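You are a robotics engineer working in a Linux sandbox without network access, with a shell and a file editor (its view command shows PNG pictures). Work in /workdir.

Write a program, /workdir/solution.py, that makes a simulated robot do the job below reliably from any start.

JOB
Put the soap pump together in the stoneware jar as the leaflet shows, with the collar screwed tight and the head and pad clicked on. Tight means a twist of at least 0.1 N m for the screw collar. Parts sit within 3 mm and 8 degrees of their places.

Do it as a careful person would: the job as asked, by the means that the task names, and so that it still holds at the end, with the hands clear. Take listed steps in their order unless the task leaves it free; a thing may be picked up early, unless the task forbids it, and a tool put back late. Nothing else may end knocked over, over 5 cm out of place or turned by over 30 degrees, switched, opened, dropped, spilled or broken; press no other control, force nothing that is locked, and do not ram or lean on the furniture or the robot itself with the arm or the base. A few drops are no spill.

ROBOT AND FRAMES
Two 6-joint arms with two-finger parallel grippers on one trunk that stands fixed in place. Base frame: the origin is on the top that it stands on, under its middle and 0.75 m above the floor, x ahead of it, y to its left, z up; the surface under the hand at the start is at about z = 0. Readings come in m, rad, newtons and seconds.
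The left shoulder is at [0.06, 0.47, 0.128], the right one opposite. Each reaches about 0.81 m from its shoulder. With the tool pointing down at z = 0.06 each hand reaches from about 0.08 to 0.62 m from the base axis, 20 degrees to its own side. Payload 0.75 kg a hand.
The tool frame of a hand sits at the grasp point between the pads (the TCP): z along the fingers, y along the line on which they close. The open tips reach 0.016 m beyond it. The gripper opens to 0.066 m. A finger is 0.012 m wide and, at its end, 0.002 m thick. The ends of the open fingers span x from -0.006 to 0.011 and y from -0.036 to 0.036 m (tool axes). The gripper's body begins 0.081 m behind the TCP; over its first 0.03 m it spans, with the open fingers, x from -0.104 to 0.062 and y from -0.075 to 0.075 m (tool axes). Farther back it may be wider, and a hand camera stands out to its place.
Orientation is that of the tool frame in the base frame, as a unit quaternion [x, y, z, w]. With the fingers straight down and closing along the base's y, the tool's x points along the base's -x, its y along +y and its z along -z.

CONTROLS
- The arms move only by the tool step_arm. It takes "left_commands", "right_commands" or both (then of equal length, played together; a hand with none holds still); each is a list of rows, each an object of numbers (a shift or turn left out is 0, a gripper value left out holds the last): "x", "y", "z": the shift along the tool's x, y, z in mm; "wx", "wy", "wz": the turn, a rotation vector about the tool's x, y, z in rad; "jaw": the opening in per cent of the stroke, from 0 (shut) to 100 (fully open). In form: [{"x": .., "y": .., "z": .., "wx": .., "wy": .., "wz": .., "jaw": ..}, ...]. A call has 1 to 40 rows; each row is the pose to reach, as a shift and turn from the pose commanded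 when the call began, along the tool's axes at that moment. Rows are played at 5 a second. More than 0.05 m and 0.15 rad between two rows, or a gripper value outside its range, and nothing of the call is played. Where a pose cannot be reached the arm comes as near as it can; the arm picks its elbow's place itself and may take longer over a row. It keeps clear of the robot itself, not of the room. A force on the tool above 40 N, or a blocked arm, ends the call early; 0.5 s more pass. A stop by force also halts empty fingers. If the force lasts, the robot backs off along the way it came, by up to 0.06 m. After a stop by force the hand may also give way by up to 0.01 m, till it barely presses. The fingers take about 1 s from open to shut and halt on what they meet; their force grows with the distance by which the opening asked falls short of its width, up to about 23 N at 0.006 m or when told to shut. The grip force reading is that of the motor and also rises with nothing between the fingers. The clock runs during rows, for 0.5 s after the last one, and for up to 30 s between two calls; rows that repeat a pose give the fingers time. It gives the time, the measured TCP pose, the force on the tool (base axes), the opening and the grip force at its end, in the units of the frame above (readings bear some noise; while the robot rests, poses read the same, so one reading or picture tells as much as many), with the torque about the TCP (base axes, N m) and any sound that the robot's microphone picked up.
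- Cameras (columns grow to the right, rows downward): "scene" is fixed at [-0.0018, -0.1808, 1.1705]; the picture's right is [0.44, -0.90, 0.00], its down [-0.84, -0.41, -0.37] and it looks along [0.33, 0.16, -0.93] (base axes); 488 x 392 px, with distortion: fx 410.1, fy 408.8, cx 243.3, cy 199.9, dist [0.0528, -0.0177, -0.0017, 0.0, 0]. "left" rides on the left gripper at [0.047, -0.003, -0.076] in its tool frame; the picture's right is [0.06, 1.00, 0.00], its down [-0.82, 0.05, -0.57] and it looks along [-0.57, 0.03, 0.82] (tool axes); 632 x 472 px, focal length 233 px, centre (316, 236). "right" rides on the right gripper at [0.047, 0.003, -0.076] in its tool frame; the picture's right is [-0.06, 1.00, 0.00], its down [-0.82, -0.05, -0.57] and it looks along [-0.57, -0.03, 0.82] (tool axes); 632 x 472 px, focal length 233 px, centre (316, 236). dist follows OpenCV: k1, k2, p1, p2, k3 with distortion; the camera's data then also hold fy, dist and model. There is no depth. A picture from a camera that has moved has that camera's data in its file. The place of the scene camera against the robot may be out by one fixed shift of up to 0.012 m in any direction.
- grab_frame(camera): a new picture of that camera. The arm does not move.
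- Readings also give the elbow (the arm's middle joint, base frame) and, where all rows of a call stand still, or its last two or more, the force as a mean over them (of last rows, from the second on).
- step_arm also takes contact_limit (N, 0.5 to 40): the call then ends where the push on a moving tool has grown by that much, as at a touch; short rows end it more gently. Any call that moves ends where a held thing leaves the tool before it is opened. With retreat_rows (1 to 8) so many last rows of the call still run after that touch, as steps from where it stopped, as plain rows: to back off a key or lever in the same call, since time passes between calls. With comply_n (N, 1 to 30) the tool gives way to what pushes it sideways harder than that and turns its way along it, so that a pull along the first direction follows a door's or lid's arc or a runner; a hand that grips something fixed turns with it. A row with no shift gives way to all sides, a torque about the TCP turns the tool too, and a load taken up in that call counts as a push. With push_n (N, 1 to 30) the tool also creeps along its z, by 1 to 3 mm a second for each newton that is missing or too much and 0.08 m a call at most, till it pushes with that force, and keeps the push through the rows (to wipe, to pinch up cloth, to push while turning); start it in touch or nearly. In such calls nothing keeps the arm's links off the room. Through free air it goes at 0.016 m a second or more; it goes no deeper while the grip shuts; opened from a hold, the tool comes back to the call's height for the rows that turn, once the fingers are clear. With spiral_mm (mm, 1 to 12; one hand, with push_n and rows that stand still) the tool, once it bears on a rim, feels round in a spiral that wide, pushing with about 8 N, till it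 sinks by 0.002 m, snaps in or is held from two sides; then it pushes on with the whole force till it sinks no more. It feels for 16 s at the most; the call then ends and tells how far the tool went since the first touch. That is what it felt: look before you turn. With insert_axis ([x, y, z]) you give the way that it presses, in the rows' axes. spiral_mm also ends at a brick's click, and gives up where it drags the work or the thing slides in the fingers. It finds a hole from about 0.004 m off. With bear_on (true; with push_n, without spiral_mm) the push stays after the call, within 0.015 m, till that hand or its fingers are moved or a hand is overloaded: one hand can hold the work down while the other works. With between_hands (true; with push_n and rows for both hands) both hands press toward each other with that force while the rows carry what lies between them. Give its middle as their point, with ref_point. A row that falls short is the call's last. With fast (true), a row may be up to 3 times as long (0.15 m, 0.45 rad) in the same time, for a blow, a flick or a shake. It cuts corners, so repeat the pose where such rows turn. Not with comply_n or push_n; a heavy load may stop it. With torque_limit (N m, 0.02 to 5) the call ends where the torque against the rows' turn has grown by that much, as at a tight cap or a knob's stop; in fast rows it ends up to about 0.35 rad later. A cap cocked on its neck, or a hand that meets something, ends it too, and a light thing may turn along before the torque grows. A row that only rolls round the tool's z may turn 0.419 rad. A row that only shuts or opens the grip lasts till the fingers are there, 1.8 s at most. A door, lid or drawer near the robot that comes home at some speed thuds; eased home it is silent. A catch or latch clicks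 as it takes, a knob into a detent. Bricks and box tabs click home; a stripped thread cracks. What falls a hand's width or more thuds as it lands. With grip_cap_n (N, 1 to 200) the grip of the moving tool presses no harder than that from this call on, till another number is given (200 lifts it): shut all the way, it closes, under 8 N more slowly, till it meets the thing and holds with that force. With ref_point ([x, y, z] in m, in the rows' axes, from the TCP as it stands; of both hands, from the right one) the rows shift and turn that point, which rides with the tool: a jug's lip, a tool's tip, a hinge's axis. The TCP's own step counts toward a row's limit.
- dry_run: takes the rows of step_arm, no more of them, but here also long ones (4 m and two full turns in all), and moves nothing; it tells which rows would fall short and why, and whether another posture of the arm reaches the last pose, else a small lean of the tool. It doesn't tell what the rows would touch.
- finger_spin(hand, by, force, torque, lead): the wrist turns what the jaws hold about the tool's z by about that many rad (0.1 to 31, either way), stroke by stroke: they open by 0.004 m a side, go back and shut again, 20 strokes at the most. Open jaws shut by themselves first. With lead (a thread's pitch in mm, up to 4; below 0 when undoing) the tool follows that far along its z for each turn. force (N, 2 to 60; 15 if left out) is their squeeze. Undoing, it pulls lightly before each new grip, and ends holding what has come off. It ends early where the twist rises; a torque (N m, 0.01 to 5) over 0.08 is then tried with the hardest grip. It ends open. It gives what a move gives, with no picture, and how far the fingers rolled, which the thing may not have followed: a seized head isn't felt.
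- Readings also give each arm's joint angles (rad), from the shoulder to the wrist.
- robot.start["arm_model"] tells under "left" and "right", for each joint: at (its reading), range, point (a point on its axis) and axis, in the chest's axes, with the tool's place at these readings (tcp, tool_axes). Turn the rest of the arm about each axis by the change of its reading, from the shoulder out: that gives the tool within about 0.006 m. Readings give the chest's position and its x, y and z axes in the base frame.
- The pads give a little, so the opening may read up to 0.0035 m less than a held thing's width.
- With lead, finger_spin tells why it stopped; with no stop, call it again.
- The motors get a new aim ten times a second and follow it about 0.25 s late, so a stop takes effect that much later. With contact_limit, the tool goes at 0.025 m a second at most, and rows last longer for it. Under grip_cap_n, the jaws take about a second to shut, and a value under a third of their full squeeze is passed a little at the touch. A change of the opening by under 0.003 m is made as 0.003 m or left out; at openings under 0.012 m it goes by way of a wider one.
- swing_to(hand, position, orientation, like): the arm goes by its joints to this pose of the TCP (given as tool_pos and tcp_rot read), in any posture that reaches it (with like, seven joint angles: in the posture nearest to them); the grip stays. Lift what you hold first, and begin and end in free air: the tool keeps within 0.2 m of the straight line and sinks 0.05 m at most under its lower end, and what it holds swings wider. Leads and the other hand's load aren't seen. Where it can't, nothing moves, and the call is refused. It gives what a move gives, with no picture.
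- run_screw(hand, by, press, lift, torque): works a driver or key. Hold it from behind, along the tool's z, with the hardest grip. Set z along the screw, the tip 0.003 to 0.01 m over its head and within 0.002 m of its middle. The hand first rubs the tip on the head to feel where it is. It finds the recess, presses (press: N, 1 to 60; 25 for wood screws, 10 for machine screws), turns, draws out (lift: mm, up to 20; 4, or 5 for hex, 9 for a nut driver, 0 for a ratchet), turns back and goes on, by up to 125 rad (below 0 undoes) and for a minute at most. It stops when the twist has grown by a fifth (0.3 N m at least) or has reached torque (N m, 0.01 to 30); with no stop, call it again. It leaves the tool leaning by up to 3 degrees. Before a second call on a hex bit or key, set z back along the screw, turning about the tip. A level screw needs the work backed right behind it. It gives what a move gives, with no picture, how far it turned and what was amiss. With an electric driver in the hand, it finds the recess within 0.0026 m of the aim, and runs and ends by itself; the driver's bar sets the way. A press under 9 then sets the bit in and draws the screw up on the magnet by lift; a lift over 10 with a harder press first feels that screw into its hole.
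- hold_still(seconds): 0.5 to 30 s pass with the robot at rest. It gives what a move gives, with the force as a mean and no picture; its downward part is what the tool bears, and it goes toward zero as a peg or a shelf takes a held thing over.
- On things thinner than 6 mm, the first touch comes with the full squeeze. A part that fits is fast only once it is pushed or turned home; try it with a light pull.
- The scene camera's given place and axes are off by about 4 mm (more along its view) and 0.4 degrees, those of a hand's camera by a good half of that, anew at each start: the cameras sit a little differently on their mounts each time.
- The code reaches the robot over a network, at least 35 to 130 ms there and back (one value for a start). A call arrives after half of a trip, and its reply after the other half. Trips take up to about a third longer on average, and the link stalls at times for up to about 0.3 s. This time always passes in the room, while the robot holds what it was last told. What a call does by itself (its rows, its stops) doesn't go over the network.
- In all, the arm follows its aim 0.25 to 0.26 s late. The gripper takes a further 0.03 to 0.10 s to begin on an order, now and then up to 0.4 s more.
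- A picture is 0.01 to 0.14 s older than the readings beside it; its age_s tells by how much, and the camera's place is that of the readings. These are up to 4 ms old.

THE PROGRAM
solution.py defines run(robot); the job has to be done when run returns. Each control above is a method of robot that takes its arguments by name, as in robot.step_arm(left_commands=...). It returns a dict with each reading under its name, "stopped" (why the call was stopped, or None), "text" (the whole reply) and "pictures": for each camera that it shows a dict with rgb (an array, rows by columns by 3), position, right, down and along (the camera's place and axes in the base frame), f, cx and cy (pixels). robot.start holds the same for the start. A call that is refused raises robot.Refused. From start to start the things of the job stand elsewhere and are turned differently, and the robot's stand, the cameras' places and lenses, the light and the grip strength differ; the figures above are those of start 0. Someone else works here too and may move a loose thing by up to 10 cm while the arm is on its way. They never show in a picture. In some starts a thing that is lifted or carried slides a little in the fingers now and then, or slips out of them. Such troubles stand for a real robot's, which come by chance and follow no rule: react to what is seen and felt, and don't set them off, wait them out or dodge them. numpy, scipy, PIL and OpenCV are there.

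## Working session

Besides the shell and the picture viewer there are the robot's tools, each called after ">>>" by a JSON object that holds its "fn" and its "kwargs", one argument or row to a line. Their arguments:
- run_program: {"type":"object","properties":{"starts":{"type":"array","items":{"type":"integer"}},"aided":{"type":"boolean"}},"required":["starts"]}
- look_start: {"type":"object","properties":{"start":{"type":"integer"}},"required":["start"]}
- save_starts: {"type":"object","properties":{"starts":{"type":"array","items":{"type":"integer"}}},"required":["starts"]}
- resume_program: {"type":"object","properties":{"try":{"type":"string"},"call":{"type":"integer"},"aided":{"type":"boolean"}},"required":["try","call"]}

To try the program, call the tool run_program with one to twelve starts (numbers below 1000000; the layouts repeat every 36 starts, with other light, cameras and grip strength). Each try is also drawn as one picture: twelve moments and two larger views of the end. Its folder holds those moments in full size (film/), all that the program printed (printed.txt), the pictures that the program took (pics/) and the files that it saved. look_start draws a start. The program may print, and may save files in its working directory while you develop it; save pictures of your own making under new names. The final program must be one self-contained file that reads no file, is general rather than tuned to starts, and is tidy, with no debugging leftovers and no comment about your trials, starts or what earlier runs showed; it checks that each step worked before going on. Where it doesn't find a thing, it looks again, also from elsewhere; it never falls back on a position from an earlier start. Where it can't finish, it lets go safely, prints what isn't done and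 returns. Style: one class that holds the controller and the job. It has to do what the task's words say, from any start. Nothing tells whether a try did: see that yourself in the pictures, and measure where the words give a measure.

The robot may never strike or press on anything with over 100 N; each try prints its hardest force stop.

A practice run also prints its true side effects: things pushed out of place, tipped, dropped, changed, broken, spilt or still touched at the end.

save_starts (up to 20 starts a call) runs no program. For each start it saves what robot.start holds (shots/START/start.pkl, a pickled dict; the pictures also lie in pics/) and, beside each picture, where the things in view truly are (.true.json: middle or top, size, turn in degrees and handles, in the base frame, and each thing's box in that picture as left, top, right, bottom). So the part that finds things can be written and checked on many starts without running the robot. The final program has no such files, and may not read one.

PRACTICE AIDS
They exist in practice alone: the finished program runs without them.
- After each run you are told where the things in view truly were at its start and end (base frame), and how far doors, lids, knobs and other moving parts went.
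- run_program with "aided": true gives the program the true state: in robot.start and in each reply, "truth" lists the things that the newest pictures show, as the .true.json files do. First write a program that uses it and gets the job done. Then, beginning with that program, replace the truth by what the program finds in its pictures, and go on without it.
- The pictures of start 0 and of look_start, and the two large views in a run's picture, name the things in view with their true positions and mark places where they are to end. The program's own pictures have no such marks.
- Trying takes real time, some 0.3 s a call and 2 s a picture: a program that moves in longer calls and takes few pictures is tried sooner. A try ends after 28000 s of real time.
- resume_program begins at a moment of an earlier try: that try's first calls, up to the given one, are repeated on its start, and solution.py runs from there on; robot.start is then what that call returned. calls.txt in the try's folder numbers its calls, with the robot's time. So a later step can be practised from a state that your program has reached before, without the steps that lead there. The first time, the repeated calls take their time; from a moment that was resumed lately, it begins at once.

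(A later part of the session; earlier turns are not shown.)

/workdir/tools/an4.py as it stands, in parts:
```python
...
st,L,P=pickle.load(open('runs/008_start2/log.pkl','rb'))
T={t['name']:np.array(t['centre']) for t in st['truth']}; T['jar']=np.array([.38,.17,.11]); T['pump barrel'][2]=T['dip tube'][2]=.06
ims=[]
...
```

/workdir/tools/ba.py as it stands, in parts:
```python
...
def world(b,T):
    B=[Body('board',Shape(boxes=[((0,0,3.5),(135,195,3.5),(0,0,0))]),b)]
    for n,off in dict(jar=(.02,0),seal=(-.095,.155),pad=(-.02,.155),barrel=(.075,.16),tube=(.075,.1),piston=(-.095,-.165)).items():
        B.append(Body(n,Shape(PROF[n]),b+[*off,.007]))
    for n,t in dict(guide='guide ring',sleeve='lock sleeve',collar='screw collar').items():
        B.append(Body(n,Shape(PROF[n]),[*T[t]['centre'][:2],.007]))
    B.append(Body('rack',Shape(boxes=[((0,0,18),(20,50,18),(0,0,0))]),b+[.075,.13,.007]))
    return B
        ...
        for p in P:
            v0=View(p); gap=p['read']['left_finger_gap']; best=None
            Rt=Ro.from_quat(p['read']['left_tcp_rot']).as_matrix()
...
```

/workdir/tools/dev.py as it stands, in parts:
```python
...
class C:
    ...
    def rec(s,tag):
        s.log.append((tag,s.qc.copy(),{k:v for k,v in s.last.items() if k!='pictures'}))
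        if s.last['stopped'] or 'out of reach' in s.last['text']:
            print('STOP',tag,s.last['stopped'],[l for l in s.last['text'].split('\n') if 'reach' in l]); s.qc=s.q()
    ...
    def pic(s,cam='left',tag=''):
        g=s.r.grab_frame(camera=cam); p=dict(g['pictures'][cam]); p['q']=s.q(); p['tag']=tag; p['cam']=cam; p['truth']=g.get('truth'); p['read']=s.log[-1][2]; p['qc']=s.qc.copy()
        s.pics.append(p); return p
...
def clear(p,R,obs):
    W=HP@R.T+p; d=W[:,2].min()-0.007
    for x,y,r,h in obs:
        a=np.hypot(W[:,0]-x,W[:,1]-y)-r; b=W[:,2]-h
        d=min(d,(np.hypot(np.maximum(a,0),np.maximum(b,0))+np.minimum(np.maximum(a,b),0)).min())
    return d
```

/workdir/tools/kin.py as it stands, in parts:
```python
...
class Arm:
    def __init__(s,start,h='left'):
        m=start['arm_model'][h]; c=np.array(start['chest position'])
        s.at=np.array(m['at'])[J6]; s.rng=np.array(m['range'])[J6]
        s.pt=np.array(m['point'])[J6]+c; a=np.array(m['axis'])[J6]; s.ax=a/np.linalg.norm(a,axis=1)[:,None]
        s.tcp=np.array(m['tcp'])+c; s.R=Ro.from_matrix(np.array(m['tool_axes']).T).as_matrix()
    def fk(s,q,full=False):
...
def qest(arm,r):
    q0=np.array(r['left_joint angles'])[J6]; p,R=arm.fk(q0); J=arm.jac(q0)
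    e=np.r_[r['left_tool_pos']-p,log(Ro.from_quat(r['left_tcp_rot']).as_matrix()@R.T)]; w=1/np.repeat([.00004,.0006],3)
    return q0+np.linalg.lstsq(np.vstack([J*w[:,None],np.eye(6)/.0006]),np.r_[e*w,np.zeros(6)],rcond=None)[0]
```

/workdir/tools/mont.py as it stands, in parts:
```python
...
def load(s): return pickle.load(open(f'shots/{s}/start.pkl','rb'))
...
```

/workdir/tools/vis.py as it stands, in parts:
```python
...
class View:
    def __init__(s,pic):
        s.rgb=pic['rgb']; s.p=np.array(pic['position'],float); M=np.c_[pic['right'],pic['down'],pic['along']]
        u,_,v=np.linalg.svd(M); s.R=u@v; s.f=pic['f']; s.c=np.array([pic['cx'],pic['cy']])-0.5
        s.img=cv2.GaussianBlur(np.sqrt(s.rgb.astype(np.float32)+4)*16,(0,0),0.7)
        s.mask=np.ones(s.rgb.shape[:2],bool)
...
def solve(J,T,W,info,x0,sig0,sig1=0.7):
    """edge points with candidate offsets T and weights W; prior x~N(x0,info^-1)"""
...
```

```bash
mkdir -p /workdir/src; cd /workdir; cat > src/geom.py <<'E'
"""Put the soap pump together in the stoneware jar, using the left arm and its hand camera."""
from types import SimpleNamespace as Record

import cv2
import numpy as np
from scipy.spatial import ConvexHull
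from scipy.spatial.transform import Rotation

MM = 1e-3
UP = np.array([0., 0., 1.])


# ---------------------------------------------------------------- poses (4 x 4 matrices)

def pose(shift=(0, 0, 0), turn=(0, 0, 0)):
    """Pose from a shift and a rotation vector."""
    T = np.eye(4)
    T[:3, :3] = cv2.Rodrigues(np.array(turn, float))[0]
    T[:3, 3] = shift
    return T


def apply(T, points):
    return points @ np.swapaxes(T[..., :3, :3], -1, -2) + T[..., None, :3, 3]


def offset(A, B):
    """Shift and rotation vector that lead from pose B to pose A."""
    turn = A[..., :3, :3] @ np.swapaxes(B[..., :3, :3], -1, -2)
    return np.concatenate([A[..., :3, 3] - B[..., :3, 3], Rotation.from_matrix(turn).as_rotvec()], -1)


def nudged(T, step):
    """The pose shifted by step[:3] and turned about its own origin by step[3:]."""
    out = pose(T[:3, 3] + step[:3], step[3:])
    out[:3, :3] = out[:3, :3] @ T[:3, :3]
    return out


def raised(T, height):
    return pose(UP * height) @ T


def unit(v):
    return v / np.maximum(np.linalg.norm(v, axis=-1, keepdims=True), 1e-12)


inv = np.linalg.inv


# ---------------------------------------------------------------- shapes (given in mm)

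def lathe(profile, shift=(0, 0, 0), turn=(0, 0, 0)):
    """Solid of revolution; the (radius, height) profile goes up the outer wall first."""
    return Record(kind='lathe', profile=np.array(profile, float) * MM, T=pose(np.array(shift) * MM, turn))


def sphere(radius, shift):
    return Record(kind='sphere', radius=radius * MM, T=pose(np.array(shift) * MM))


def hull(corners, lines=()):
    corners = np.array(corners, float) * MM
    planes = np.unique(ConvexHull(corners).equations.round(9), axis=0)
    return Record(kind='hull', corners=corners, planes=planes, lines=np.array(lines, float) * MM, T=np.eye(4))


def block(x, y, z):
    corners = [(a, b, c) for a in x for b in y for c in z]
    lines = [(corners[i], corners[i | bit]) for i in range(8) for bit in (1, 2, 4) if not i & bit]
    return hull(corners, lines)


def piece_edges(piece, eye, step):
    """Points and tangents on the creases and on the outline of a piece seen from the eye."""
    found = []

    def line(a, b):
        count = int(np.clip(np.linalg.norm(b - a) / step, 1, 80))
        found.append((a + (b - a) * (np.arange(count)[:, None] + .5) / count, np.tile(unit(b - a), (count, 1))))

    def circle(centre, radius, u, v):
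        count = int(np.clip(2 * np.pi * radius / step, 12, 120))
        angle = np.arange(count)[:, None] * 2 * np.pi / count
        cos, sin = np.cos(angle), np.sin(angle)
        found.append((centre + radius * (u * cos + v * sin), v * cos - u * sin))

    if piece.kind == 'hull':
        for a, b in piece.lines:
            line(a, b)
    elif piece.kind == 'sphere':
        share = min(piece.radius ** 2 / (eye @ eye), 1)
        u = unit(np.cross(eye, (.3, .5, .8)))
        circle(eye * share, piece.radius * np.sqrt(1 - share), u, np.cross(unit(eye), u))
    else:
        for radius, height in np.unique(piece.profile, axis=0):
            if radius:
                circle(UP * height, radius, *np.eye(3)[:2])
        bearing, distance = np.arctan2(eye[1], eye[0]), np.hypot(eye[0], eye[1])
        for (r1, z1), (r2, z2) in zip(piece.profile[:-1], piece.profile[1:]):
            if z2 > z1 and abs(reach := r1 + (r2 - r1) / (z2 - z1) * (eye[2] - z1)) < distance:
                for angle in bearing + np.arccos(reach / distance) * np.array([1, -1]):
                    out = np.array([np.cos(angle), np.sin(angle), 0])
                    line(r1 * out + z1 * UP, r2 * out + z2 * UP)
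    if not found:
        return np.zeros((0, 3)), np.zeros((0, 3))
    return tuple(np.concatenate(column) for column in zip(*found))


def piece_hits(piece, eye, rays):
    """Distance along each unit ray from the eye to the piece, infinite where it misses."""
    with np.errstate(all='ignore'):
        if piece.kind == 'hull':
            slope = rays @ piece.planes[:, :3].T
            cut = -(piece.planes[:, :3] @ eye + piece.planes[:, 3]) / slope
            enter, leave = np.where(slope < 0, cut, -np.inf).max(1), np.where(slope > 0, cut, np.inf).min(1)
            return np.where((enter < leave) & (enter > 0), enter, np.inf)
        along = rays @ eye
        if piece.kind == 'sphere':
            return np.nan_to_num(-along - np.sqrt(along ** 2 - eye @ eye + piece.radius ** 2), nan=np.inf)
        out = np.full(len(rays), np.inf)
        near = eye @ eye - along ** 2 < (piece.profile ** 2).sum(1).max()
        if near.any():
            (r1, z1), (dr, dz) = piece.profile[:-1].T, np.diff(piece.profile, axis=0).T
            dx, dy, up = rays[near].T[:, :, None]
            a, b = r1 * dz + (eye[2] - z1) * dr, up * dr
            root = dz * np.sqrt((a * dx - b * eye[0]) ** 2 + (a * dy - b * eye[1]) ** 2
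                                - (dz * (eye[0] * dy - eye[1] * dx)) ** 2)
            half = dz ** 2 * (eye[0] * dx + eye[1] * dy) - a * b
            cut = (np.array([root, -root]) - half) / (dz ** 2 * (dx * dx + dy * dy) - b * b)
            r, z = np.hypot(eye[0] + cut * dx, eye[1] + cut * dy) - r1, eye[2] + cut * up - z1
            share = (r * dr + z * dz) / (dr * dr + dz * dz)
            on_wall = (cut > 0) & (share >= 0) & (share <= 1) & (np.abs(r * dz - z * dr) < 1e-9)
            out[near] = np.where(on_wall, cut, np.inf).min((0, 2))
        return out


def hits(things, eye, rays):
    """Distance along each ray to the nearest of the things."""
    out = np.full(len(rays), np.inf)
    for thing in things:
        for piece in thing.shape:
            T = thing.T @ piece.T
            out = np.minimum(out, piece_hits(piece, (eye - T[:3, 3]) @ T[:3, :3], rays @ T[:3, :3]))
    return out


def gap_to(things, points):
    """Rough signed distance from each point to the things, with their hollows filled."""
    out = np.full(points.shape[:-1], np.inf)
    for thing in things:
        for piece in thing.shape:
            T = thing.T @ piece.T
            local = (points - T[:3, 3]) @ T[:3, :3]
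            if piece.kind == 'hull':
                out = np.minimum(out, (local @ piece.planes[:, :3].T + piece.planes[:, 3]).max(-1))
            elif piece.kind == 'sphere':
                out = np.minimum(out, np.linalg.norm(local, axis=-1) - piece.radius)
            else:
                radius, height = np.hypot(local[..., 0], local[..., 1]), local[..., 2]
                for (r1, z1), (r2, z2) in zip(piece.profile[:-1], piece.profile[1:]):
                    if z2 > z1:
                        side = (radius - np.interp(height, (z1, z2), (r1, r2))) * (z2 - z1) / np.hypot(r2 - r1, z2 - z1)
                        out = np.minimum(out, np.maximum(side, np.maximum(z1 - height, height - z2)))
    return out


def finger_shape(opening, margin=0.):
    """The two wedge fingers in the tool frame, for an opening in metres."""
    front, back, front_root, back_root = np.array([[9, 0, 15.5], [-1.3, -.1, 15.4], [18, 19.06, -28.5], [-17.8, 4.54, -28.5]])
    wedge = [(x, y, 15.5 + margin) for x in (-1.3 - margin, 9 + margin) for y in (-margin, .3 + margin)]
    wedge += [(x, y, -74.5) for x in (-35 - margin, 27.4 + margin) for y in (9.2 - margin, 39 + margin)]
    slide = [(x, y, z) for x in (-31, 32) for y in (9, 70) for z in (-74.5, -49.5)]
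    lines = np.array([(front, back), (front, front_root), (back, back_root)])
    half, pieces = np.array([0, opening / 2 / MM, 0]), []
    for side in ((1, 1, 1), (1, -1, 1)):
        pieces += [hull((wedge + half) * side, (lines + half) * side), hull((slide + half) * side)]
    return pieces


# ---------------------------------------------------------------- pictures and edge fitting

def make_view(picture):
    """A picture with its camera pose; the square root evens out the noise of dark and bright."""
    T = pose(picture['position'])
    u, _, v = np.linalg.svd(np.c_[picture['right'], picture['down'], picture['along']])
    T[:3, :3] = u @ v
    image = cv2.GaussianBlur(np.sqrt(picture['rgb'].astype(np.float32) + 4) * 16, (0, 0), .7)
    return Record(rgb=picture['rgb'], image=image, T=T, f=picture['f'],
                  centre=np.array([picture['cx'], picture['cy']]) - .5, hand=[])


def project(view, points):
    local = (points - view.T[:3, 3]) @ view.T[:3, :3]
    return local[..., :2] / np.maximum(local[..., 2:], 1e-3) * view.f + view.centre


def rays_through(view, pixels):
    flat = (pixels - view.centre) / view.f
    return unit(np.concatenate([flat, np.ones_like(flat[..., :1])], -1) @ view.T[:3, :3].T)


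def in_frame(view, pixels, border=3):
    return (pixels > border).all(-1) & (pixels < np.array(view.rgb.shape[1::-1]) - border - 1).all(-1)


def sample(image, pixels):
    pixels = pixels.astype(np.float32)
    return cv2.remap(image, pixels[..., 0], pixels[..., 1], cv2.INTER_LINEAR, borderMode=cv2.BORDER_REPLICATE)


def visible_edges(view, thing, others=(), spacing=3):
    """The thing's edge points that the view shows, with pixel normals and their pull in space."""
    eye, found = view.T[:3, 3], []
    for piece in thing.shape:
        T = thing.T @ piece.T
        local = (eye - T[:3, 3]) @ T[:3, :3]
        points, tangents = piece_edges(piece, local, spacing * max(np.linalg.norm(local), .05) / view.f)
        found.append((apply(T, points), tangents @ T[:3, :3].T))
    points, tangents = (np.concatenate(column) for column in zip(*found))
    total = len(points)
    keep = in_frame(view, project(view, points))
    points, tangents = points[keep], tangents[keep]
    distance = np.linalg.norm(points - eye, axis=1)
    keep = hits([thing, *others], eye, (points - eye) / distance[:, None]) > distance - .6 * MM
    points, tangents = points[keep], tangents[keep]
    pixels = project(view, points)
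    along = unit(project(view, points + tangents * 1e-5) - pixels)
    normals = np.c_[-along[:, 1], along[:, 0]]
    local = (points - eye) @ view.T[:3, :3]
    pull = np.c_[normals, -(normals * local[:, :2]).sum(1) / local[:, 2]] * (view.f / local[:, 2:])
    return Record(points=points, pixels=pixels, normals=normals, pull=pull @ view.T[:3, :3].T, total=total)


def edge_peaks(view, edges, reach):
    """Offsets and weights of the picture's edges that cross each edge normal within reach pixels."""
    steps = np.arange(-reach - .5, reach + .51, .5)
    if not len(edges.pixels):
        return np.zeros((0, len(steps) - 4)), np.zeros((0, len(steps) - 4))
    across = edges.pixels[:, None] + steps[:, None] * edges.normals[:, None]
    along = (edges.normals[:, ::-1] * (1, -1))[:, None]
    profile = sum(sample(view.image, across + side * along) for side in (-1, 0, 1)) / 3
    slope = np.linalg.norm(profile[:, 2:] - profile[:, :-2], axis=2)
    before, here, after = slope[:, :-2], slope[:, 1:-1], slope[:, 2:]
    peak = (here > before) & (here >= after) & (here > 1.5)
    shift = .25 * (before - after) / np.minimum(before - 2 * here + after, -1e-6)
    return steps[2:-2] + np.where(peak, shift, 0), np.where(peak, here ** 2 / (here ** 2 + 36), 0)


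def solve_edges(slopes, offsets, weights, prior, expected, blur):
    """Robust step that lays edge points on picture edges; also its information and each point's support."""
    step = np.zeros(slopes.shape[1])
    for _ in range(40):
        near = weights * np.exp(-.5 * ((offsets - (slopes @ step)[:, None]) / blur) ** 2)
        support = near.sum(1)
        trust = support / (support + .08) / max(blur, 1) ** 2
        target = (near * offsets).sum(1) / np.maximum(support, 1e-12)
        information = (slopes.T * trust) @ slopes
        before, step = step, np.linalg.solve(information + prior, slopes.T @ (trust * target) + prior @ expected)
        if blur <= .7 and np.abs(slopes @ (step - before)).max(initial=0) < .01:
            break
        blur = max(.7, blur * .8)
    return step, information, np.minimum(support, 1)


def fit(thing, views, spread, others=(), reaches=(8, 4, 2), spacing=3):
    """Move the thing onto its edges in the views, held to where it is by the spread (6 x 6 or 6 sigmas).

    Sets its score, the mean support of its edge points, and how many of them were in sight."""
    prior, start = inv(spread if np.ndim(spread) == 2 else np.diag(np.square(spread))), thing.T
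    for reach in reaches:
        rows = []
        for view in views:
            edges = visible_edges(view, thing, [*others, *view.hand], spacing)
            slopes = np.c_[edges.pull, np.cross(edges.points - thing.T[:3, 3], edges.pull)]
            rows.append((slopes, *edge_peaks(view, edges, reach)))
        step, information, support = solve_edges(*map(np.concatenate, zip(*rows)), prior, offset(start, thing.T), reach / 2)
        thing.T = nudged(thing.T, step)
    thing.score, thing.seen, thing.spread = support.sum() / (len(support) + 5), len(support), inv(information + prior)
    return thing
E
cat > /tmp/a.py <<'E'
import sys,pickle,time; sys.path[:0]=['tools','src']
import vis
from geom import *
np.set_printoptions(precision=2,suppress=True,linewidth=200)
sets=pickle.load(open('view/sets2.pkl','rb'))
run,B,V,mp,mR=sets[2]
def conv(v):
    w=make_view(dict(v.pic,rgb=v.rgb)); w.T[:3,:3]=v.R; w.T[:3,3]=v.p; return w
def draw(v,things,c,half,size=500):
    u=project(v,c); h=half/np.linalg.norm(c-v.T[:3,3])*233; s=size/(2*h)
    M=np.array([[s,0,size/2-s*u[0]],[0,s,size/2-s*u[1]]]); im=cv2.warpAffine(v.rgb,M,(size,size),flags=cv2.INTER_CUBIC)
    im=np.clip((im/255.)**.6*255*1.1,0,255).astype(np.uint8)
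    for t in things:
        for p in visible_edges(v,t,[o for o in things if o is not t]).pixels: cv2.circle(im,tuple(np.round(M@[*p,1]).astype(int)),1,(255,0,255),-1)
    return im
W=[conv(v) for v in V if v.pic['tag']=='spout head']
def head(x):
    R,H,ch,pr,ph,sr,sz,sl,sa,tl,ta,br=x
    a=np.radians(sa); e=np.array([sl*np.cos(a),0,sz+sl*np.sin(a)])
    return [lathe([(br,10),(br,0),(R,0),(R,H-ch),(R-ch,H),(pr,H),(pr,H+ph),(0,H+ph)]),lathe([(sr,11),(sr,sl)],(0,0,sz),(0,np.pi/2-a,0)),lathe([(sr,0),(sr,tl),(0,tl)],e,(0,np.pi/2+np.radians(ta),0)),sphere(sr,e)]
x=np.array([12,28,1,4,5,3.7,22,42,0,8,60,6.])
best=None
for side in(1,-1):
  for yaw in range(0,360,15):
    T=pose((0,0,0),(0,0,np.radians(yaw)))@pose((0,0,0),(side*np.pi/2,0,0))
    T[:3,3]=np.array([.403,.041,.017])-T[:3,:3]@[.019,0,.0165]
    t=fit(Record(shape=head(x),T=T),W,[.004]*3+[.2]*3,reaches=(14,8,4),spacing=5)
    if best is None or t.score>best.score: best=t
t=best; print(t.score,t.T)
def sc(x):
    u=fit(Record(shape=head(x),T=t.T),W,[.004]*3+[.2]*3,reaches=(3,2)); return u.score,u
cur=sc(x)[0]
for it,stp in enumerate((1.5,1,.6,.4,.2,.1)):
    for i in range(12):
        for d in(1,-1):
            while True:
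                y=x.copy(); y[i]+=d*stp*(5 if i in(8,10) else 1)
                if y[2]<.3: break
                s,u=sc(y)
                if s>cur+1e-4: x,cur,t=y,s,u
                else: break
print(x,cur,t.T)
cv2.imwrite('view/a.png',np.hstack([draw(v,[t],apply(t.T,np.array([[.015,0,.016]]))[0],.05,600) for v in W])[...,::-1])
E
time python /tmp/a.py
```

```text
0.5052995085024241 [[ 0.97  0.15  0.17  0.38]
 [ 0.17 -0.01 -0.98  0.06]
 [-0.15  0.99 -0.04  0.02]
 [ 0.    0.    0.    1.  ]]
[11.8 28.1  1.   4.8  5.3  4.3 21.6 41.8  0.   9.3 60.   4. ] 0.5672907209925409 [[ 0.97  0.17  0.16  0.38]
 [ 0.16 -0.03 -0.99  0.06]
 [-0.17  0.98 -0.05  0.02]
 [ 0.    0.    0.    1.  ]]
real	0m5.830s
user	0m4.879s
sys	0m0.969s
```

View /workdir/view/a.png

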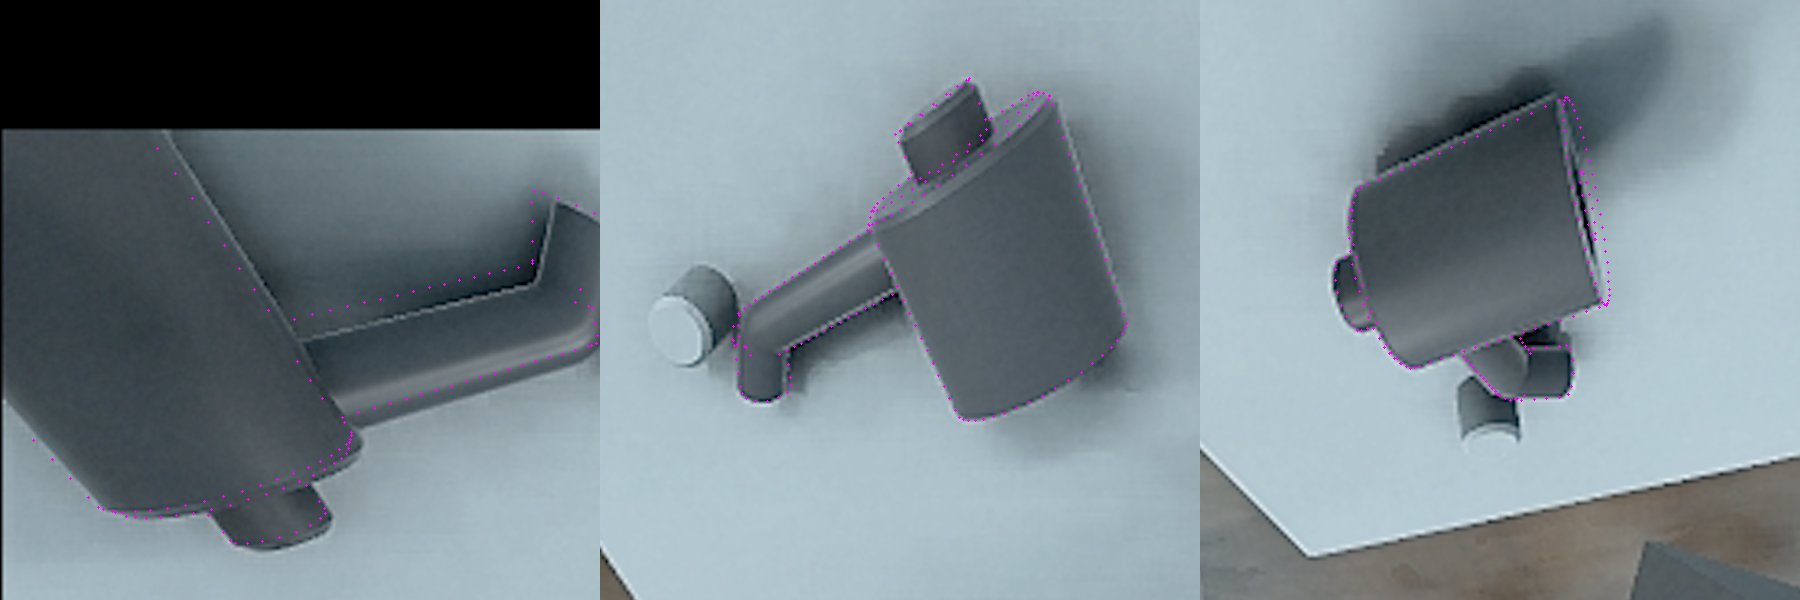

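```bash
cd /workdir; cat > src/parts.py <<'E'
from geom import *
#--
# ---------------------------------------------------------------- the things of the job

BOARD_TOP = 7 * MM
BOARD_HALF = np.array([135, 195]) * MM
BOARD = [block((-135, 135), (-195, 195), (0, 6.5)), block((55, 95), (80.5, 185.5), (7, 42.5))]
JAR = [lathe([(48, 0), (52, 4.8), (52, 83.6), (46.1, 97.1), (18.6, 104.1), (18.6, 118), (14.8, 118), (14.8, 98)])]
SHAPES = dict(
    seal=[lathe([(12.8, 0), (13.7, 0), (13.7, 8.5), (18.5, 8.5), (18.5, 11.5), (12.8, 11.5), (12.8, 0)])],
    barrel=[lathe([(12.6, 0), (12.6, 60.3), (18.2, 60.3), (18.2, 63.8), (10.1, 63.8), (10.1, 4), (4, 4)])],
    tube=[lathe([(4, 0), (4, 58), (9.5, 58), (9.5, 66), (3.9, 66), (3.9, 58)])],
    ball=[sphere(7, (0, 0, 7))],
    spring=[lathe([(9.5, 0), (9.5, 28), (7.9, 28), (7.9, 0), (9.5, 0)])],
    piston=[lathe([(0, 0), (9.9, 0), (9.9, 10), (5.5, 10), (5.5, 62), (0, 62)])],
    guide=[lathe([(9.4, 0), (9.4, 5), (16, 5), (16, 8.8), (9.8, 8.8), (9.8, 19), (5.9, 19), (5.9, 0), (9.4, 0)])],
    collar=[lathe([(22.3, 0), (22.3, 27), (10.2, 27), (10.2, 24), (19.5, 24), (19.5, 0), (22.3, 0)])],
    sleeve=[lathe([(11, 0), (11, 14), (5.9, 14), (5.9, 0), (11, 0)]), block((10.8, 22), (-2, 2), (0, 14))],
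    head=[lathe([(5.8, 10), (5.8, 0), (12, 0), (12, 27), (11, 28), (4.8, 28), (4.8, 33), (0, 33)]),
          lathe([(4.2, 11), (4.2, 42)], (0, 0, 21.6), (0, np.pi / 2, 0)), sphere(4.2, (42, 0, 21.6)),
          lathe([(4.2, 0), (4.2, 9), (0, 9)], (42, 0, 21.6), (0, np.radians(150), 0))],
    pad=[lathe([(5, 6), (5, 0), (15, 0), (15, 9.3), (13.5, 11), (0, 11)])])

# Hand camera in the tool frame, and the spot between the finger tips that does the gripping.
MOUNT = pose(np.array([45.9, -2.7, -75.4]) * MM, (-.4905, -.46166, 1.45962))
PINCH = np.array([3.8, 0, 12.5]) * MM
TOOL_DOWN = pose(turn=(0, np.pi, 0))
FULL_OPENING = 66 * MM
JOINTS = [0, 1, 3, 4, 5, 6]
E
cat > src/arm.py <<'E'
from parts import *
class Failure(Exception): pass
class Arm:
#--
    def __init__(self, robot):
        self.robot = robot
        model, chest = robot.start['arm_model']['left'], np.array(robot.start['chest position'])
        self.zero, self.limits = np.array(model['at'])[JOINTS], np.array(model['range'])[JOINTS]
        self.pivots, self.axes = np.array(model['point'])[JOINTS] + chest, unit(np.array(model['axis'])[JOINTS])
        self.twists = np.zeros((6, 4, 4))
        for twist, pivot, axis in zip(self.twists, self.pivots, self.axes):
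            twist[:3, :3], twist[:3, 3] = np.cross(np.eye(3), axis), np.cross(pivot, axis)
        self.home = pose(model['tcp'] + chest, Rotation.from_matrix(np.transpose(model['tool_axes'])).as_rotvec())

        # Calibration: a small pose error for the stand and behind each joint, and the place of the jar.
        self.errors, self.link_errors = np.zeros((7, 6)), np.tile(np.eye(4), (7, 1, 1))
        self.doubt = np.diag(np.r_[[.015, .015, .008, .01, .01, .03], ([.0005] * 3 + [.0015] * 3) * 6, .01, .01] ** 2)
        for i, (axis, sigma) in enumerate(zip(self.axes, (.02, .01, .01, .04, .04, .04))):
            self.doubt[6 * i + 9:6 * i + 12, 6 * i + 9:6 * i + 12] += np.outer(axis, axis) * sigma ** 2

        # Friction: how far each joint ends from its aim after moving backward (row 0) or forward (row 1).
        self.lag = np.array([[5.5, 27, 15, 2.5, 4, 5], [-5.5, 6, 4, -2.5, -3, -5]]) * 1e-3
        self.note(robot.start)
        self.aim, self.jaw, self.mount = self.q.copy(), 100., MOUNT
        self.held, self.parts, self.placed, self.views = None, {}, [], []

    # ------------------------------------------------------------ kinematics

    def chain(self, q, true=True):
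        """Tool pose, link frames, joint pivots and joint axes; true adds the calibration."""
        angle = (q - self.zero)[..., None, None]
        joints = np.eye(4) + np.sin(angle) * self.twists + (1 - np.cos(angle)) * (self.twists @ self.twists)
        frames = [np.eye(4)]
        if true:
            frames, joints = [self.link_errors[0]], joints @ self.link_errors[1:]
        for i in range(6):
            frames.append(frames[-1] @ joints[..., i, :, :])
        links = np.stack(frames[1:], -3)
        axes = (links[..., :3, :3] @ self.axes[:, :, None])[..., 0]
        pivots = (links[..., :3, :3] @ self.pivots[:, :, None])[..., 0] + links[..., :3, 3]
        jacobian = np.concatenate([np.cross(axes, (frames[-1] @ self.home)[..., None, :3, 3] - pivots), axes], -1)
        return Record(tool=frames[-1] @ self.home, frames=frames, pivots=pivots, jacobian=np.swapaxes(jacobian, -1, -2))

    def joints_for(self, T, q=None, true=True):
        """Joint angles for tool poses T, sought from q; NaN where there are none."""
        if q is None:
            away = T[..., :3, 3] - self.pivots[1]
            base = -np.arctan2(away[..., 1], away[..., 0])
            q = np.zeros(T.shape[:-2] + (6,)) + (0, .3, 1.4, 0, 1.4, 0)
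            q[..., 0], q[..., 5] = base, (np.arctan2(-T[..., 0, 1], T[..., 1, 1]) + base + np.pi) % (2 * np.pi) - np.pi
        for _ in range(25):
            arm = self.chain(q, true)
            miss = offset(T, arm.tool)
            if np.abs(miss).max() < 1e-7:
                break
            across = np.swapaxes(arm.jacobian, -1, -2)
            step = np.linalg.solve(across @ arm.jacobian + 1e-6 * np.eye(6), across @ miss[..., None])[..., 0]
            q = q + step * .4 / np.maximum(np.abs(step).max(-1, keepdims=True), .4)
        return np.where(np.abs(miss).max(-1, keepdims=True) < 1e-4, q, np.nan)

    def comfort(self, q):
        """Margin in rad to the joint limits, to a stretched arm or wrist, and of the elbow to the side."""
        elbow_room = (self.pivots[1, 1] + .035 - self.chain(np.nan_to_num(q)).pivots[..., 2, 1]) * 5
        margins = [(q - self.limits[:, 0]).min(-1) - .08, (self.limits[:, 1] - q).min(-1) - .08,
                   q[..., 2] - .42, q[..., 4] - .3, 1.7 - np.abs(q[..., 3]), elbow_room]
        return np.nan_to_num(np.min(margins, 0), nan=-1)

    @property
    def tool(self):
        return self.chain(self.q).tool

    # ------------------------------------------------------------ moving

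    def note(self, reading):
        """Take in a reading; the tool's position is read more finely than the joints are."""
        self.reading, self.opening = reading, reading['left_finger_gap']
        q = np.array(reading['left_joint angles'])[JOINTS]
        arm = self.chain(q, true=False)
        read = pose(reading['left_tool_pos'], Rotation.from_quat(reading['left_tcp_rot']).as_rotvec())
        weight = np.repeat([15., 1.], 3)
        self.q = q + np.linalg.lstsq(np.vstack([arm.jacobian * weight[:, None], np.eye(6)]),
                                     np.r_[offset(read, arm.tool) * weight, np.zeros(6)], rcond=None)[0]

    def send(self, aims, **options):
        """Play joint aims as rows; tells whether all of them were played."""
        for first in range(0, len(aims), 40):
            batch = np.array(aims[first:first + 40])
            steps = offset(inv(self.chain(self.aim, False).tool) @ self.chain(batch, False).tool, np.eye(4))
            rows = [dict(zip(('x', 'y', 'z', 'wx', 'wy', 'wz', 'jaw'), map(float, [*step[:3] / MM, *step[3:], self.jaw])))
                    for step in steps]
            self.note(self.robot.step_arm(left_commands=rows, **options))
            if self.reading['stopped'] or 'out of reach' in self.reading['text']:
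                self.aim = self.q.copy()
                return False
            self.aim = batch[-1]
        return True

    def follow(self, path, learn=True):
        """Drive the joints along a path, each led by its friction lag, which is relearnt on arrival."""
        aims, aim, q, way = [], self.aim, self.q, np.full(6, -1)
        for goal in [self.q + np.clip(path[0] - self.q, -1e-3, 1e-3), *path]:
            moves = np.abs(goal - q) > 7e-4
            way = np.where(moves, goal > q, way)
            aim, q = np.where(moves, goal - self.lag[way, range(6)], aim), np.where(moves, goal, q)
            aims.append(aim)
        if not self.send(self.spaced(aims) + aims[-1:]):
            raise Failure('the arm was stopped: %s' % self.reading['stopped'])
        if learn:
            for joint in np.flatnonzero(way >= 0):
                self.lag[way[joint], joint] += .4 * np.clip(self.q[joint] - q[joint], -.015, .015)

    def spaced(self, aims):
        """The aims with as many in between as the size of a row calls for."""
        out = [self.aim]
        for aim in aims:
            last = out[-1]
            count = int(max(np.abs(aim - last)[:3].sum() * .7 / .048, np.abs(aim - last).sum() / .145)) + 1
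            out += [last + (aim - last) * (i + 1) / count for i in range(count)]
        return out[1:]

    def line_to(self, T, stride=.01):
        """Joint path that takes the tool straight to T."""
        start = self.tool
        step = offset(T, start)
        count = int(max(np.linalg.norm(step[:3]) / stride, np.linalg.norm(step[3:]) / .06)) + 1
        path = self.joints_for(np.array([nudged(start, step * (i + 1) / count) for i in range(count)]), np.tile(self.q, (count, 1)))
        if self.comfort(path).min() < -.06:
            raise Failure('a pose is out of reach')
        return path

    def move(self, T, within=None, stride=.01, tries=6):
        """Go straight to T and, if asked, correct until the finger tips are that near to it."""
        for _ in range(tries if within else 1):
            self.follow(self.line_to(T, stride))
            if within and np.linalg.norm(apply(self.tool, PINCH) - apply(T, PINCH)) < within:
                break

    def set_jaw(self, opening, **options):
        self.jaw = float(np.clip(opening / FULL_OPENING * 100, 0, 100))
        self.send([self.aim] * 7, **options)

    def sync(self, T):
        """Swing to T by an absolute command, after which the commanded pose is known exactly."""
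        q = self.joints_for(T)
        T = self.chain(q, False).tool
        self.note(self.robot.swing_to(hand='left', position=T[:3, 3].tolist(), like=np.insert(q, 2, 0).tolist(),
                                      orientation=Rotation.from_matrix(T[:3, :3]).as_quat().tolist()))
        self.aim = q

    # ------------------------------------------------------------ keeping clear

    def hand_points(self, opening):
        """Points on the fingers and on the gripper's body, in the tool frame."""
        points = []
        for back in (0, 2, 5, 9, 14, 20, 28, 38, 50, 65, 80):
            for across in np.linspace(0, 1, 3 + back // 20):
                x, thick = -1.3 - .375 * back + across * (10.3 + .58 * back), 1.5 + back * (.1 + .33 * across ** .5)
                points += [(x, side * (opening / MM / 2 + y), 15.5 - back) for side in (1, -1) for y in (.1 * back, thick)]
        points += [(x, y, -81) for x in np.linspace(-104, 62, 13) for y in np.linspace(-75, 75, 11)]
        points += [(x, y, z) for x in (-104, -50, 0, 62) for y in np.linspace(-75, 75, 7) for z in (-110, -140)]
        return np.array(points) * MM

    def clearance(self, tools, opening, spare=None, load=None):
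        """Least distance to all known things of the hand, and of its load, at each tool pose."""
        points = self.hand_points(opening)
        if load is not None:
            points = np.vstack([points, apply(load, outline(self.held.shape))])
        points = apply(tools, points)
        things = [self.board, self.jar] + [part for part in self.parts.values() if part not in (spare, self.held)]
        return np.minimum(gap_to(things, points), points[..., 2]).min(-1)

    def travel(self, T, q=None):
        """Bring the tool to T by the lowest way that keeps clear."""
        q = self.joints_for(T) if q is None else q
        if self.comfort(q) < -.06:
            raise Failure('a pose is out of reach')
        start, load = self.tool, self.held.grip if self.held else None
        for height in (0, .06, .1, .14, .18, .22, .26):
            ends = []
            for end, seed in ((start, self.q), (T, q)):
                steps = self.joints_for(np.array([raised(end, h) for h in np.arange(0, max(height - end[2, 3], 0) + .001, .02)]), seed)
                ends.append([seed, *steps[1:][np.cumprod(self.comfort(steps[1:]) > -.06) > 0]])
            between = np.linspace(ends[0][-1], ends[1][-1], 25)
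            room = self.clearance(self.chain(between).tool, self.opening, load=load)
            if room.min() > min(.025, .8 * room[0], .8 * room[-1]) and (room[5:-5] > .015).all():
                break
        count = int(np.abs(between[-1] - between[0]).sum() / .14) + 2
        self.follow([*ends[0][1:], *np.linspace(between[0], between[-1], count)[1:], *ends[1][-2::-1]])

    # ------------------------------------------------------------ looking

    def snap(self):
        """A view from the hand camera, with the joint angles that go with its given pose."""
        view = make_view(self.robot.grab_frame(camera='left')['pictures']['left'])
        self.q = view.q = self.joints_for(view.T @ inv(self.given_mount), self.q, true=False)
        view.opening = self.opening
        return view

    def set_camera(self, view, T):
        view.T, view.tool = T, T @ inv(self.mount)
        view.hand = [Record(shape=finger_shape(view.opening, 1), T=view.tool)]

    def look(self):
        """Take a picture and improve the calibration and the jar's place with it."""
        view = self.snap()
        self.calibrate(view)
        self.views.append(view)
        return view

    def find_mount(self, view):
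        """The camera's true pose on the gripper, from the edges of the fingers in its picture."""
        view.T, tries = MOUNT, []
        for depth in (-.006, 0, .006):
            for side in (-.003, 0, .003):
                fingers = Record(shape=finger_shape(view.opening), T=pose(MOUNT[:3, 2] * depth + (0, side, 0)))
                tries.append(fit(fingers, [view], [.005] * 3 + [.004] * 3, reaches=(25, 12, 6, 3)))
        return inv(max(tries, key=lambda fingers: fingers.score).T) @ MOUNT

    def calibrate(self, view):
        """Kalman update from the edges of the board and the jar; leaves the best camera pose in the view."""
        arm = self.chain(view.q)
        camera, jar = arm.tool @ self.mount, self.jar.T
        effect = np.zeros((8, 44))
        effect[6:, 42:] = np.eye(2)
        for i, (frame, pivot) in enumerate(zip(arm.frames, [self.pivots[0], *arm.pivots])):
            effect[:3, 6 * i:6 * i + 3] = effect[3:6, 6 * i + 3:6 * i + 6] = frame[:3, :3]
            effect[:3, 6 * i + 3:6 * i + 6] = np.cross(frame[:3, :3].T, camera[:3, 3] - pivot).T
        doubt = effect @ self.doubt @ effect.T + np.diag(np.r_[[.0002] * 3, [.001] * 3, 0, 0] ** 2)
        prior, wobble = inv(doubt), np.sqrt(np.diag(doubt)[3:5].max())
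        turns = np.arange(-.12, .121, .03) if wobble > .02 else [0]
        reaches = (10, 5, 3) if wobble > .003 else (5, 3)
        tries = [self.match_landmarks(view, camera, jar, prior, (a, b), reaches) for a in turns for b in turns]
        score, shift, information = max(tries, key=lambda result: result[0])
        self.jar.T = jar
        view.support, view.surprise = score, shift @ prior @ shift
        if score < .25 or view.surprise > 60:
            return self.set_camera(view, camera)
        gain = self.doubt @ effect.T @ prior
        self.doubt = self.doubt - gain @ (doubt - inv(prior + information / 4)) @ gain.T
        self.doubt = (self.doubt + self.doubt.T) / 2
        self.errors += (gain @ shift)[:42].reshape(7, 6)
        self.link_errors = np.array([pose(pivot + error[:3], error[3:]) @ pose(-pivot)
                                     for error, pivot in zip(self.errors, [self.pivots[0], *self.pivots])])
        self.jar.T = pose((*shift[6:], 0)) @ jar
        self.set_camera(view, nudged(camera, shift[:6]))

    def match_landmarks(self, view, camera, jar, prior, first_turn, reaches):
        """Shift of the camera and the jar that best explains the view; also its score and information."""
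        self.set_camera(view, nudged(camera, np.r_[0, 0, 0, first_turn, 0]))
        self.jar.T = jar
        for reach in reaches:
            blockers = [self.board, self.jar, *view.hand, *(part for part in self.parts.values() if part is not self.held)]
            if self.held:
                blockers.append(Record(shape=self.held.shape, T=view.tool @ self.held.grip))
            rows = []
            for mark in (self.board, self.jar):
                edges = visible_edges(view, mark, [thing for thing in blockers if thing is not mark])
                slopes = np.c_[-edges.pull, np.cross(view.T[:3, 3] - edges.points, edges.pull), edges.pull[:, :2] * (mark is self.jar)]
                rows.append((slopes, *edge_peaks(view, edges, reach)))
            back = np.r_[offset(camera, view.T), (jar - self.jar.T)[:2, 3]]
            step, information, support = solve_edges(*map(np.concatenate, zip(*rows)), prior * 4, back, reach / 2)
            self.set_camera(view, nudged(view.T, step[:6]))
            self.jar.T = pose((*step[6:], 0)) @ self.jar.T
        return support.sum() / (len(support) + 30), np.r_[offset(view.T, camera), (self.jar.T - jar)[:2, 3]], information
E
cat >> src/geom.py <<'E'


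def outline(shape):
    """Points spread over the creases and walls of a shape."""
    eyes = np.array([(1, 0, 0), (0, 1, 0), (.7, .7, 0), (.7, -.7, 0)])
    points = np.vstack([apply(piece.T, piece_edges(piece, eye, 6 * MM)[0]) for piece in shape for eye in eyes])
    return np.unique(points.round(4), axis=0)
E
sed -i 's/^from types import SimpleNamespace as Record$/from types import SimpleNamespace as Record/' src/geom.py
cat > src/devlib.py <<'E'
import pickle,time,os,sys
from geom import *
np.set_printoptions(precision=1,suppress=True,linewidth=200)
NAMES=dict(seal='neck seal',barrel='pump barrel',tube='dip tube',ball='valve ball',spring='pump spring',piston='piston',guide='guide ring',collar='screw collar',sleeve='lock sleeve',head='spout head',pad='thumb pad')
class Rec:
    """robot wrapper which counts and logs calls"""
    def __init__(s,robot,n=0): s.r=robot; s.start=robot.start; s.Refused=robot.Refused; s.n=n; s.log=[]; s.truth={}; s.tt(robot.start)
    def tt(s,r):
        for t in r.get('truth') or []: s.truth[t['name']]=t
    def __getattr__(s,k):
        def f(**a):
            s.n+=1; r=getattr(s.r,k)(**a); s.tt(r); s.log.append((s.n,k,a,{x:y for x,y in r.items() if x not in('pictures','truth')}))
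            L=[l for l in r['text'].split('\n') if not l.startswith(('time','left_','right_','chest','left joints','right joints'))]
            if k!='grab_frame' and (L or r.get('stopped')): print('   [%d %s]'%(s.n,k),r.get('stopped'),L)
            return r
        return f
def checkpoint(job,name):
    d={k:v for k,v in job.__dict__.items() if k not in('robot','views')}; d['views']=job.views[-3:]
    pickle.dump((job.robot.n,d,job.robot.truth),open(f'ck_{name}.pkl','wb')); print('== checkpoint',name,'call',job.robot.n)
def restore(cls,robot,path):
    n,d,t=pickle.load(open(path,'rb')); j=object.__new__(cls); j.__dict__.update(d); j.robot=Rec(robot,n); j.robot.truth.update(t); return j
def crop(v,things,c,half,size=450,text=''):
    u=project(v,np.array(c)); h=half/np.linalg.norm(c-v.T[:3,3])*v.f; s=size/(2*h)
    M=np.array([[s,0,size/2-s*u[0]],[0,s,size/2-s*u[1]]]); im=cv2.warpAffine(v.rgb,M,(size,size),flags=cv2.INTER_CUBIC)
    im=np.clip((im/255.)**.65*255*1.1,0,255).astype(np.uint8)
    for t in things:
        for p in visible_edges(v,t,[o for o in things if o is not t]+v.hand).pixels: cv2.circle(im,tuple(np.round(M@[*p,1]).astype(int)),1,(255,0,255),-1)
    cv2.putText(im,text,(4,16),0,.55,(255,255,0),1); return im
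def sheet(ims,path,cols=4):
    ims=list(ims)
    if not ims: return
    while len(ims)%cols: ims.append(ims[0]*0)
    cv2.imwrite(path,np.vstack([np.hstack(ims[i:i+cols]) for i in range(0,len(ims),cols)])[...,::-1])
E
cat > /tmp/a.py <<'E'
import sys,pickle,time; sys.path[:0]=['src']
from arm import *
from devlib import *
for run in ('007_start1','007_start5','008_start2'):
    st,lg,pics=pickle.load(open(f'runs/{run}/log.pkl','rb')); T={t['name']:t for p in pics for t in p['truth']}
    a=Arm(Record(start=st)); b=np.r_[T['parts board']['centre'][:2],0]+[.008,-.01,0]
    a.board=Record(shape=BOARD,T=pose(b,(0,0,.01))); a.jar=Record(shape=JAR,T=pose(b+[.023,0.003,.007]))
    v0=make_view(st['pictures']['left']); a.given_mount=inv(a.chain(a.q,False).tool)@v0.T; v0.opening=a.opening; v0.q=a.q
    t=time.time(); a.mount=a.find_mount(v0); print(offset(a.mount,MOUNT)*1e3,time.time()-t)
    a.calibrate(v0); print(v0.support,v0.surprise,time.time()-t)
    ims=[]
    for i,p in enumerate(pics):
        v=make_view(p); v.q=a.joints_for(v.T@inv(a.given_mount),p['q'],False); v.opening=p['read']['left_finger_gap']
        pred=a.chain(v.q).tool@a.mount; t=time.time(); a.calibrate(v)
        if i<8 or i%3==0 or v.surprise>30: print(i,'%.2f %.0f'%(v.support,v.surprise),offset(v.T,pred)*1e3,(inv(a.board.T)@a.jar.T)[:2,3]*1e3,'%.2f'%(time.time()-t))
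    print(a.errors*1e3)
E
python /tmp/a.py
```

```text
[-0.6  0.8  6.4 -4.2  1.6  2.5] 0.1558537483215332
0.6220652273738905 0.7766545758874454 2.751458168029785
0 0.61 1 [ 3.9  0.6  0.  -2.3 -1.5 -0.7] [20.3  0.1] 0.03
1 0.65 1 [-0.9  0.3  0.1  0.8  1.  -0.6] [20.2 -0. ] 0.03
2 0.65 1 [ 0.1  0.2 -0.5 -0.2 -0.6 -0.3] [20.1  0. ] 0.03
3 0.59 1 [ 0.   0.3 -0.2  0.8 -0.  -0.5] [20.1  0. ] 0.02
4 0.62 2 [ 0.3 -0.4 -0.3 -1.2 -1.2  0.1] [20.2  0.1] 0.04
5 0.63 2 [-0.2 -0.5 -0.1 -0.3  0.5  0.3] [20.1  0.2] 0.02
6 0.59 1 [ 0.   0.2 -0.1 -0.3  0.1 -1.5] [20.2  0.2] 0.02
7 0.58 2 [-0.1 -0.1  0.1 -1.  -1.  -1.1] [20.2  0.2] 0.02
9 0.58 1 [ 0.  -0.2 -0.1  0.1 -0.4 -0.1] [20.1  0.3] 0.02
12 0.60 1 [ 0.   0.1  0.1  0.  -0.7  0.3] [20.2  0.3] 0.02
15 0.66 1 [ 0.2  0.1  0.  -0.  -0.   0.1] [20.1  0.4] 0.03
18 0.72 0 [-0.  -0.1 -0.   0.8  0.1  0.3] [20.1  0.4] 0.05
21 0.65 2 [-0.  -0.3 -0.  -0.6  0.3 -0. ] [20.1  0.3] 0.03
24 0.59 1 [-0.   0.1 -0.1  0.4  0.3 -0.5] [20.1  0.4] 0.02
27 0.65 0 [ 0.1 -0.  -0.1  0.1 -0.2 -0.1] [20.1  0.4] 0.02
30 0.62 0 [ 0.1 -0.1 -0.1 -0.1  0.2  0.2] [20.2  0.4] 0.02
33 0.64 1 [-0.  -0.1  0.1  0.2 -0.   0. ] [20.2  0.4] 0.02
36 0.59 1 [-0.  -0.2  0.   0.4  0.4  0.2] [20.2  0.4] 0.02
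[[  3.  -11.7   0.2  -2.6  -0.4   9.7]
 [  0.   -0.    0.   -0.3   0.    5.3]
 [ -0.   -0.    0.3  -0.3   0.5   0.1]
 [  0.   -0.   -0.2   0.1   1.1   0.1]
 [ -0.    0.   -0.1 -15.6   1.5  -3.8]
 [ -0.2   0.    0.3  -1.9 -16.9  -0. ]
 [ -0.7  -0.    0.3  -1.5   0.2 -14.5]]
[ 5.3  0.  -2.1  0.   2.6  3.3] 0.15526771545410156
0.6065254156075301 4.310449286703274 2.7144663333892822
0 0.60 3 [ 0.2 -1.1  2.1  1.5  1.5 -0.6] [21.   0.6] 0.03
1 0.62 3 [-1.2  1.  -0.1  0.8  1.9  0.2] [20.8  0.8] 0.03
2 0.53 3 [-0.9 -1.   0.4  0.6 -2.6 -1.9] [20.5  0.8] 0.03
3 0.60 8 [ 1.7 -0.2  0.2 -1.5 -4.8 -0.1] [20.5  0.8] 0.03
4 0.59 6 [ 1.   0.3  0.1  2.4 -2.5  0.2] [20.4  0.7] 0.02
5 0.60 3 [ 0.6  0.8  0.2  1.1 -0.7  1. ] [20.3  0.7] 0.02
6 0.53 2 [-0.1 -0.3 -0.1 -1.2  0.1 -1.5] [20.3  0.7] 0.02
7 0.58 0 [-0.  -0.  -0.1  0.6 -0.  -0.2] [20.3  0.7] 0.02
9 0.57 2 [ 0.2  0.1 -0.1  1.1  0.6 -0.3] [20.3  0.7] 0.02
12 0.58 2 [ 0.1 -0.2  0.2 -1.2 -0.6  0.2] [20.3  0.6] 0.01
15 0.58 3 [ 0.3 -0.1 -0.  -0.4 -1.3 -0.6] [20.2  0.6] 0.02
18 0.52 1 [-0.1 -0.1 -0.3  0.   0.6 -0. ] [20.2  0.5] 0.03
21 0.66 3 [-0.1  0.1 -0.1  1.7 -0.1 -0.2] [20.1  0.5] 0.02
24 0.64 1 [ 0.1  0.1  0.1  0.1 -0.   0.5] [20.1  0.5] 0.02
27 0.52 0 [-0.  -0.1  0.  -0.5 -0.2 -0.2] [20.2  0.5] 0.02
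30 0.60 0 [-0.1  0.   0.   0.6 -0.   0.1] [20.2  0.5] 0.02
33 0.57 1 [ 0.1  0.1 -0.2  0.3  0.4  0.3] [20.2  0.5] 0.02
36 0.62 1 [ 0.  -0.2  0.2  0.2 -0.4  0.1] [20.2  0.5] 0.02
[[ 14.9  -9.    0.2  -6.    5.8  27.2]
 [  0.1   0.1  -0.    0.2  -0.3  -7.8]
 [ -0.    0.1  -0.1  -4.8  -4.7   0.3]
 [  0.    0.1   0.1   3.2   4.1  -0.6]
 [  0.2   0.2  -0.2 -27.5  19.7 -16.7]
 [  0.3   0.1  -1.5  23.7  33.9   0. ]
 [  0.7  -1.2  -1.5  -2.2  -0.1  10. ]]
[ 0.8  0.4  1.4  0.  -0.6 -3. ] 0.13303685188293457
0.7008074994170009 2.4075637950324142 2.3626315593719482
0 0.71 1 [ 0.9 -0.3  2.   0.9 -0.7 -1.7] [20.2  0.2] 0.03
1 0.72 0 [ 0.2  0.2 -0.1 -0.5  1.1 -0.2] [20.2  0.3] 0.02
2 0.72 0 [ 0.1  0.1 -0.  -0.1  0.6 -0. ] [20.3  0.4] 0.02
3 0.74 0 [ 0.1  0.2 -0.  -0.3  0.4 -0.1] [20.3  0.5] 0.01
4 0.71 0 [-0.1  0.1  0.1 -0.2  0.1 -0.1] [20.3  0.5] 0.02
5 0.73 1 [-0.7  0.4 -0.1 -0.1  1.3 -1.8] [20.3  0.6] 0.02
6 0.64 5 [ 0.1 -0.4 -0.4  7.3  0.8 -1.6] [20.2  0.5] 0.02
7 0.63 3 [ 0.4 -0.7  0.   0.6 -0.7  0.7] [20.1  0.4] 0.02
9 0.61 4 [-0.4  0.6 -0.3  2.9  0.9 -0.5] [20.1  0.3] 0.01
12 0.63 2 [-0.3 -0.3 -0.2  0.8  0.5 -0.9] [20.   0.3] 0.01
15 0.69 0 [ 0.2 -0.  -0.1  0.2  0.8  0.2] [20.   0.2] 0.01
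18 0.65 1 [ 0.2 -0.   0.1 -0.3  0.7  0. ] [20.1  0.2] 0.01
21 0.66 1 [-0.3 -0.1  0.1  0.5 -0.4  0.2] [20.1  0.2] 0.02
24 0.42 1 [ 0.  -0.2  0.2 -0.3 -0.3 -0.3] [20.1  0.2] 0.01
27 0.64 2 [-0.1 -0.1 -0.1 -0.1  1.3  0.6] [20.1  0.1] 0.02
30 0.64 2 [-0.1  0.2 -0.2 -0.9  0.2  0.1] [20.1  0.1] 0.01
[[  9.7 -14.4   1.    3.    6.2  -7.4]
 [  0.2  -0.1   0.   -0.3   0.1   2.3]
 [ -0.1   0.1   0.9  -4.2  -7.2   0.2]
 [  0.4  -0.2   0.2   3.4   7.3   0.5]
 [  0.3  -0.3   0.3  36.9 -17.9  15.4]
 [ -0.1  -0.1  -0.2   8.9  17.4   0. ]
 [ -0.2   0.9  -0.2  -1.6   0.3  16.8]]
```

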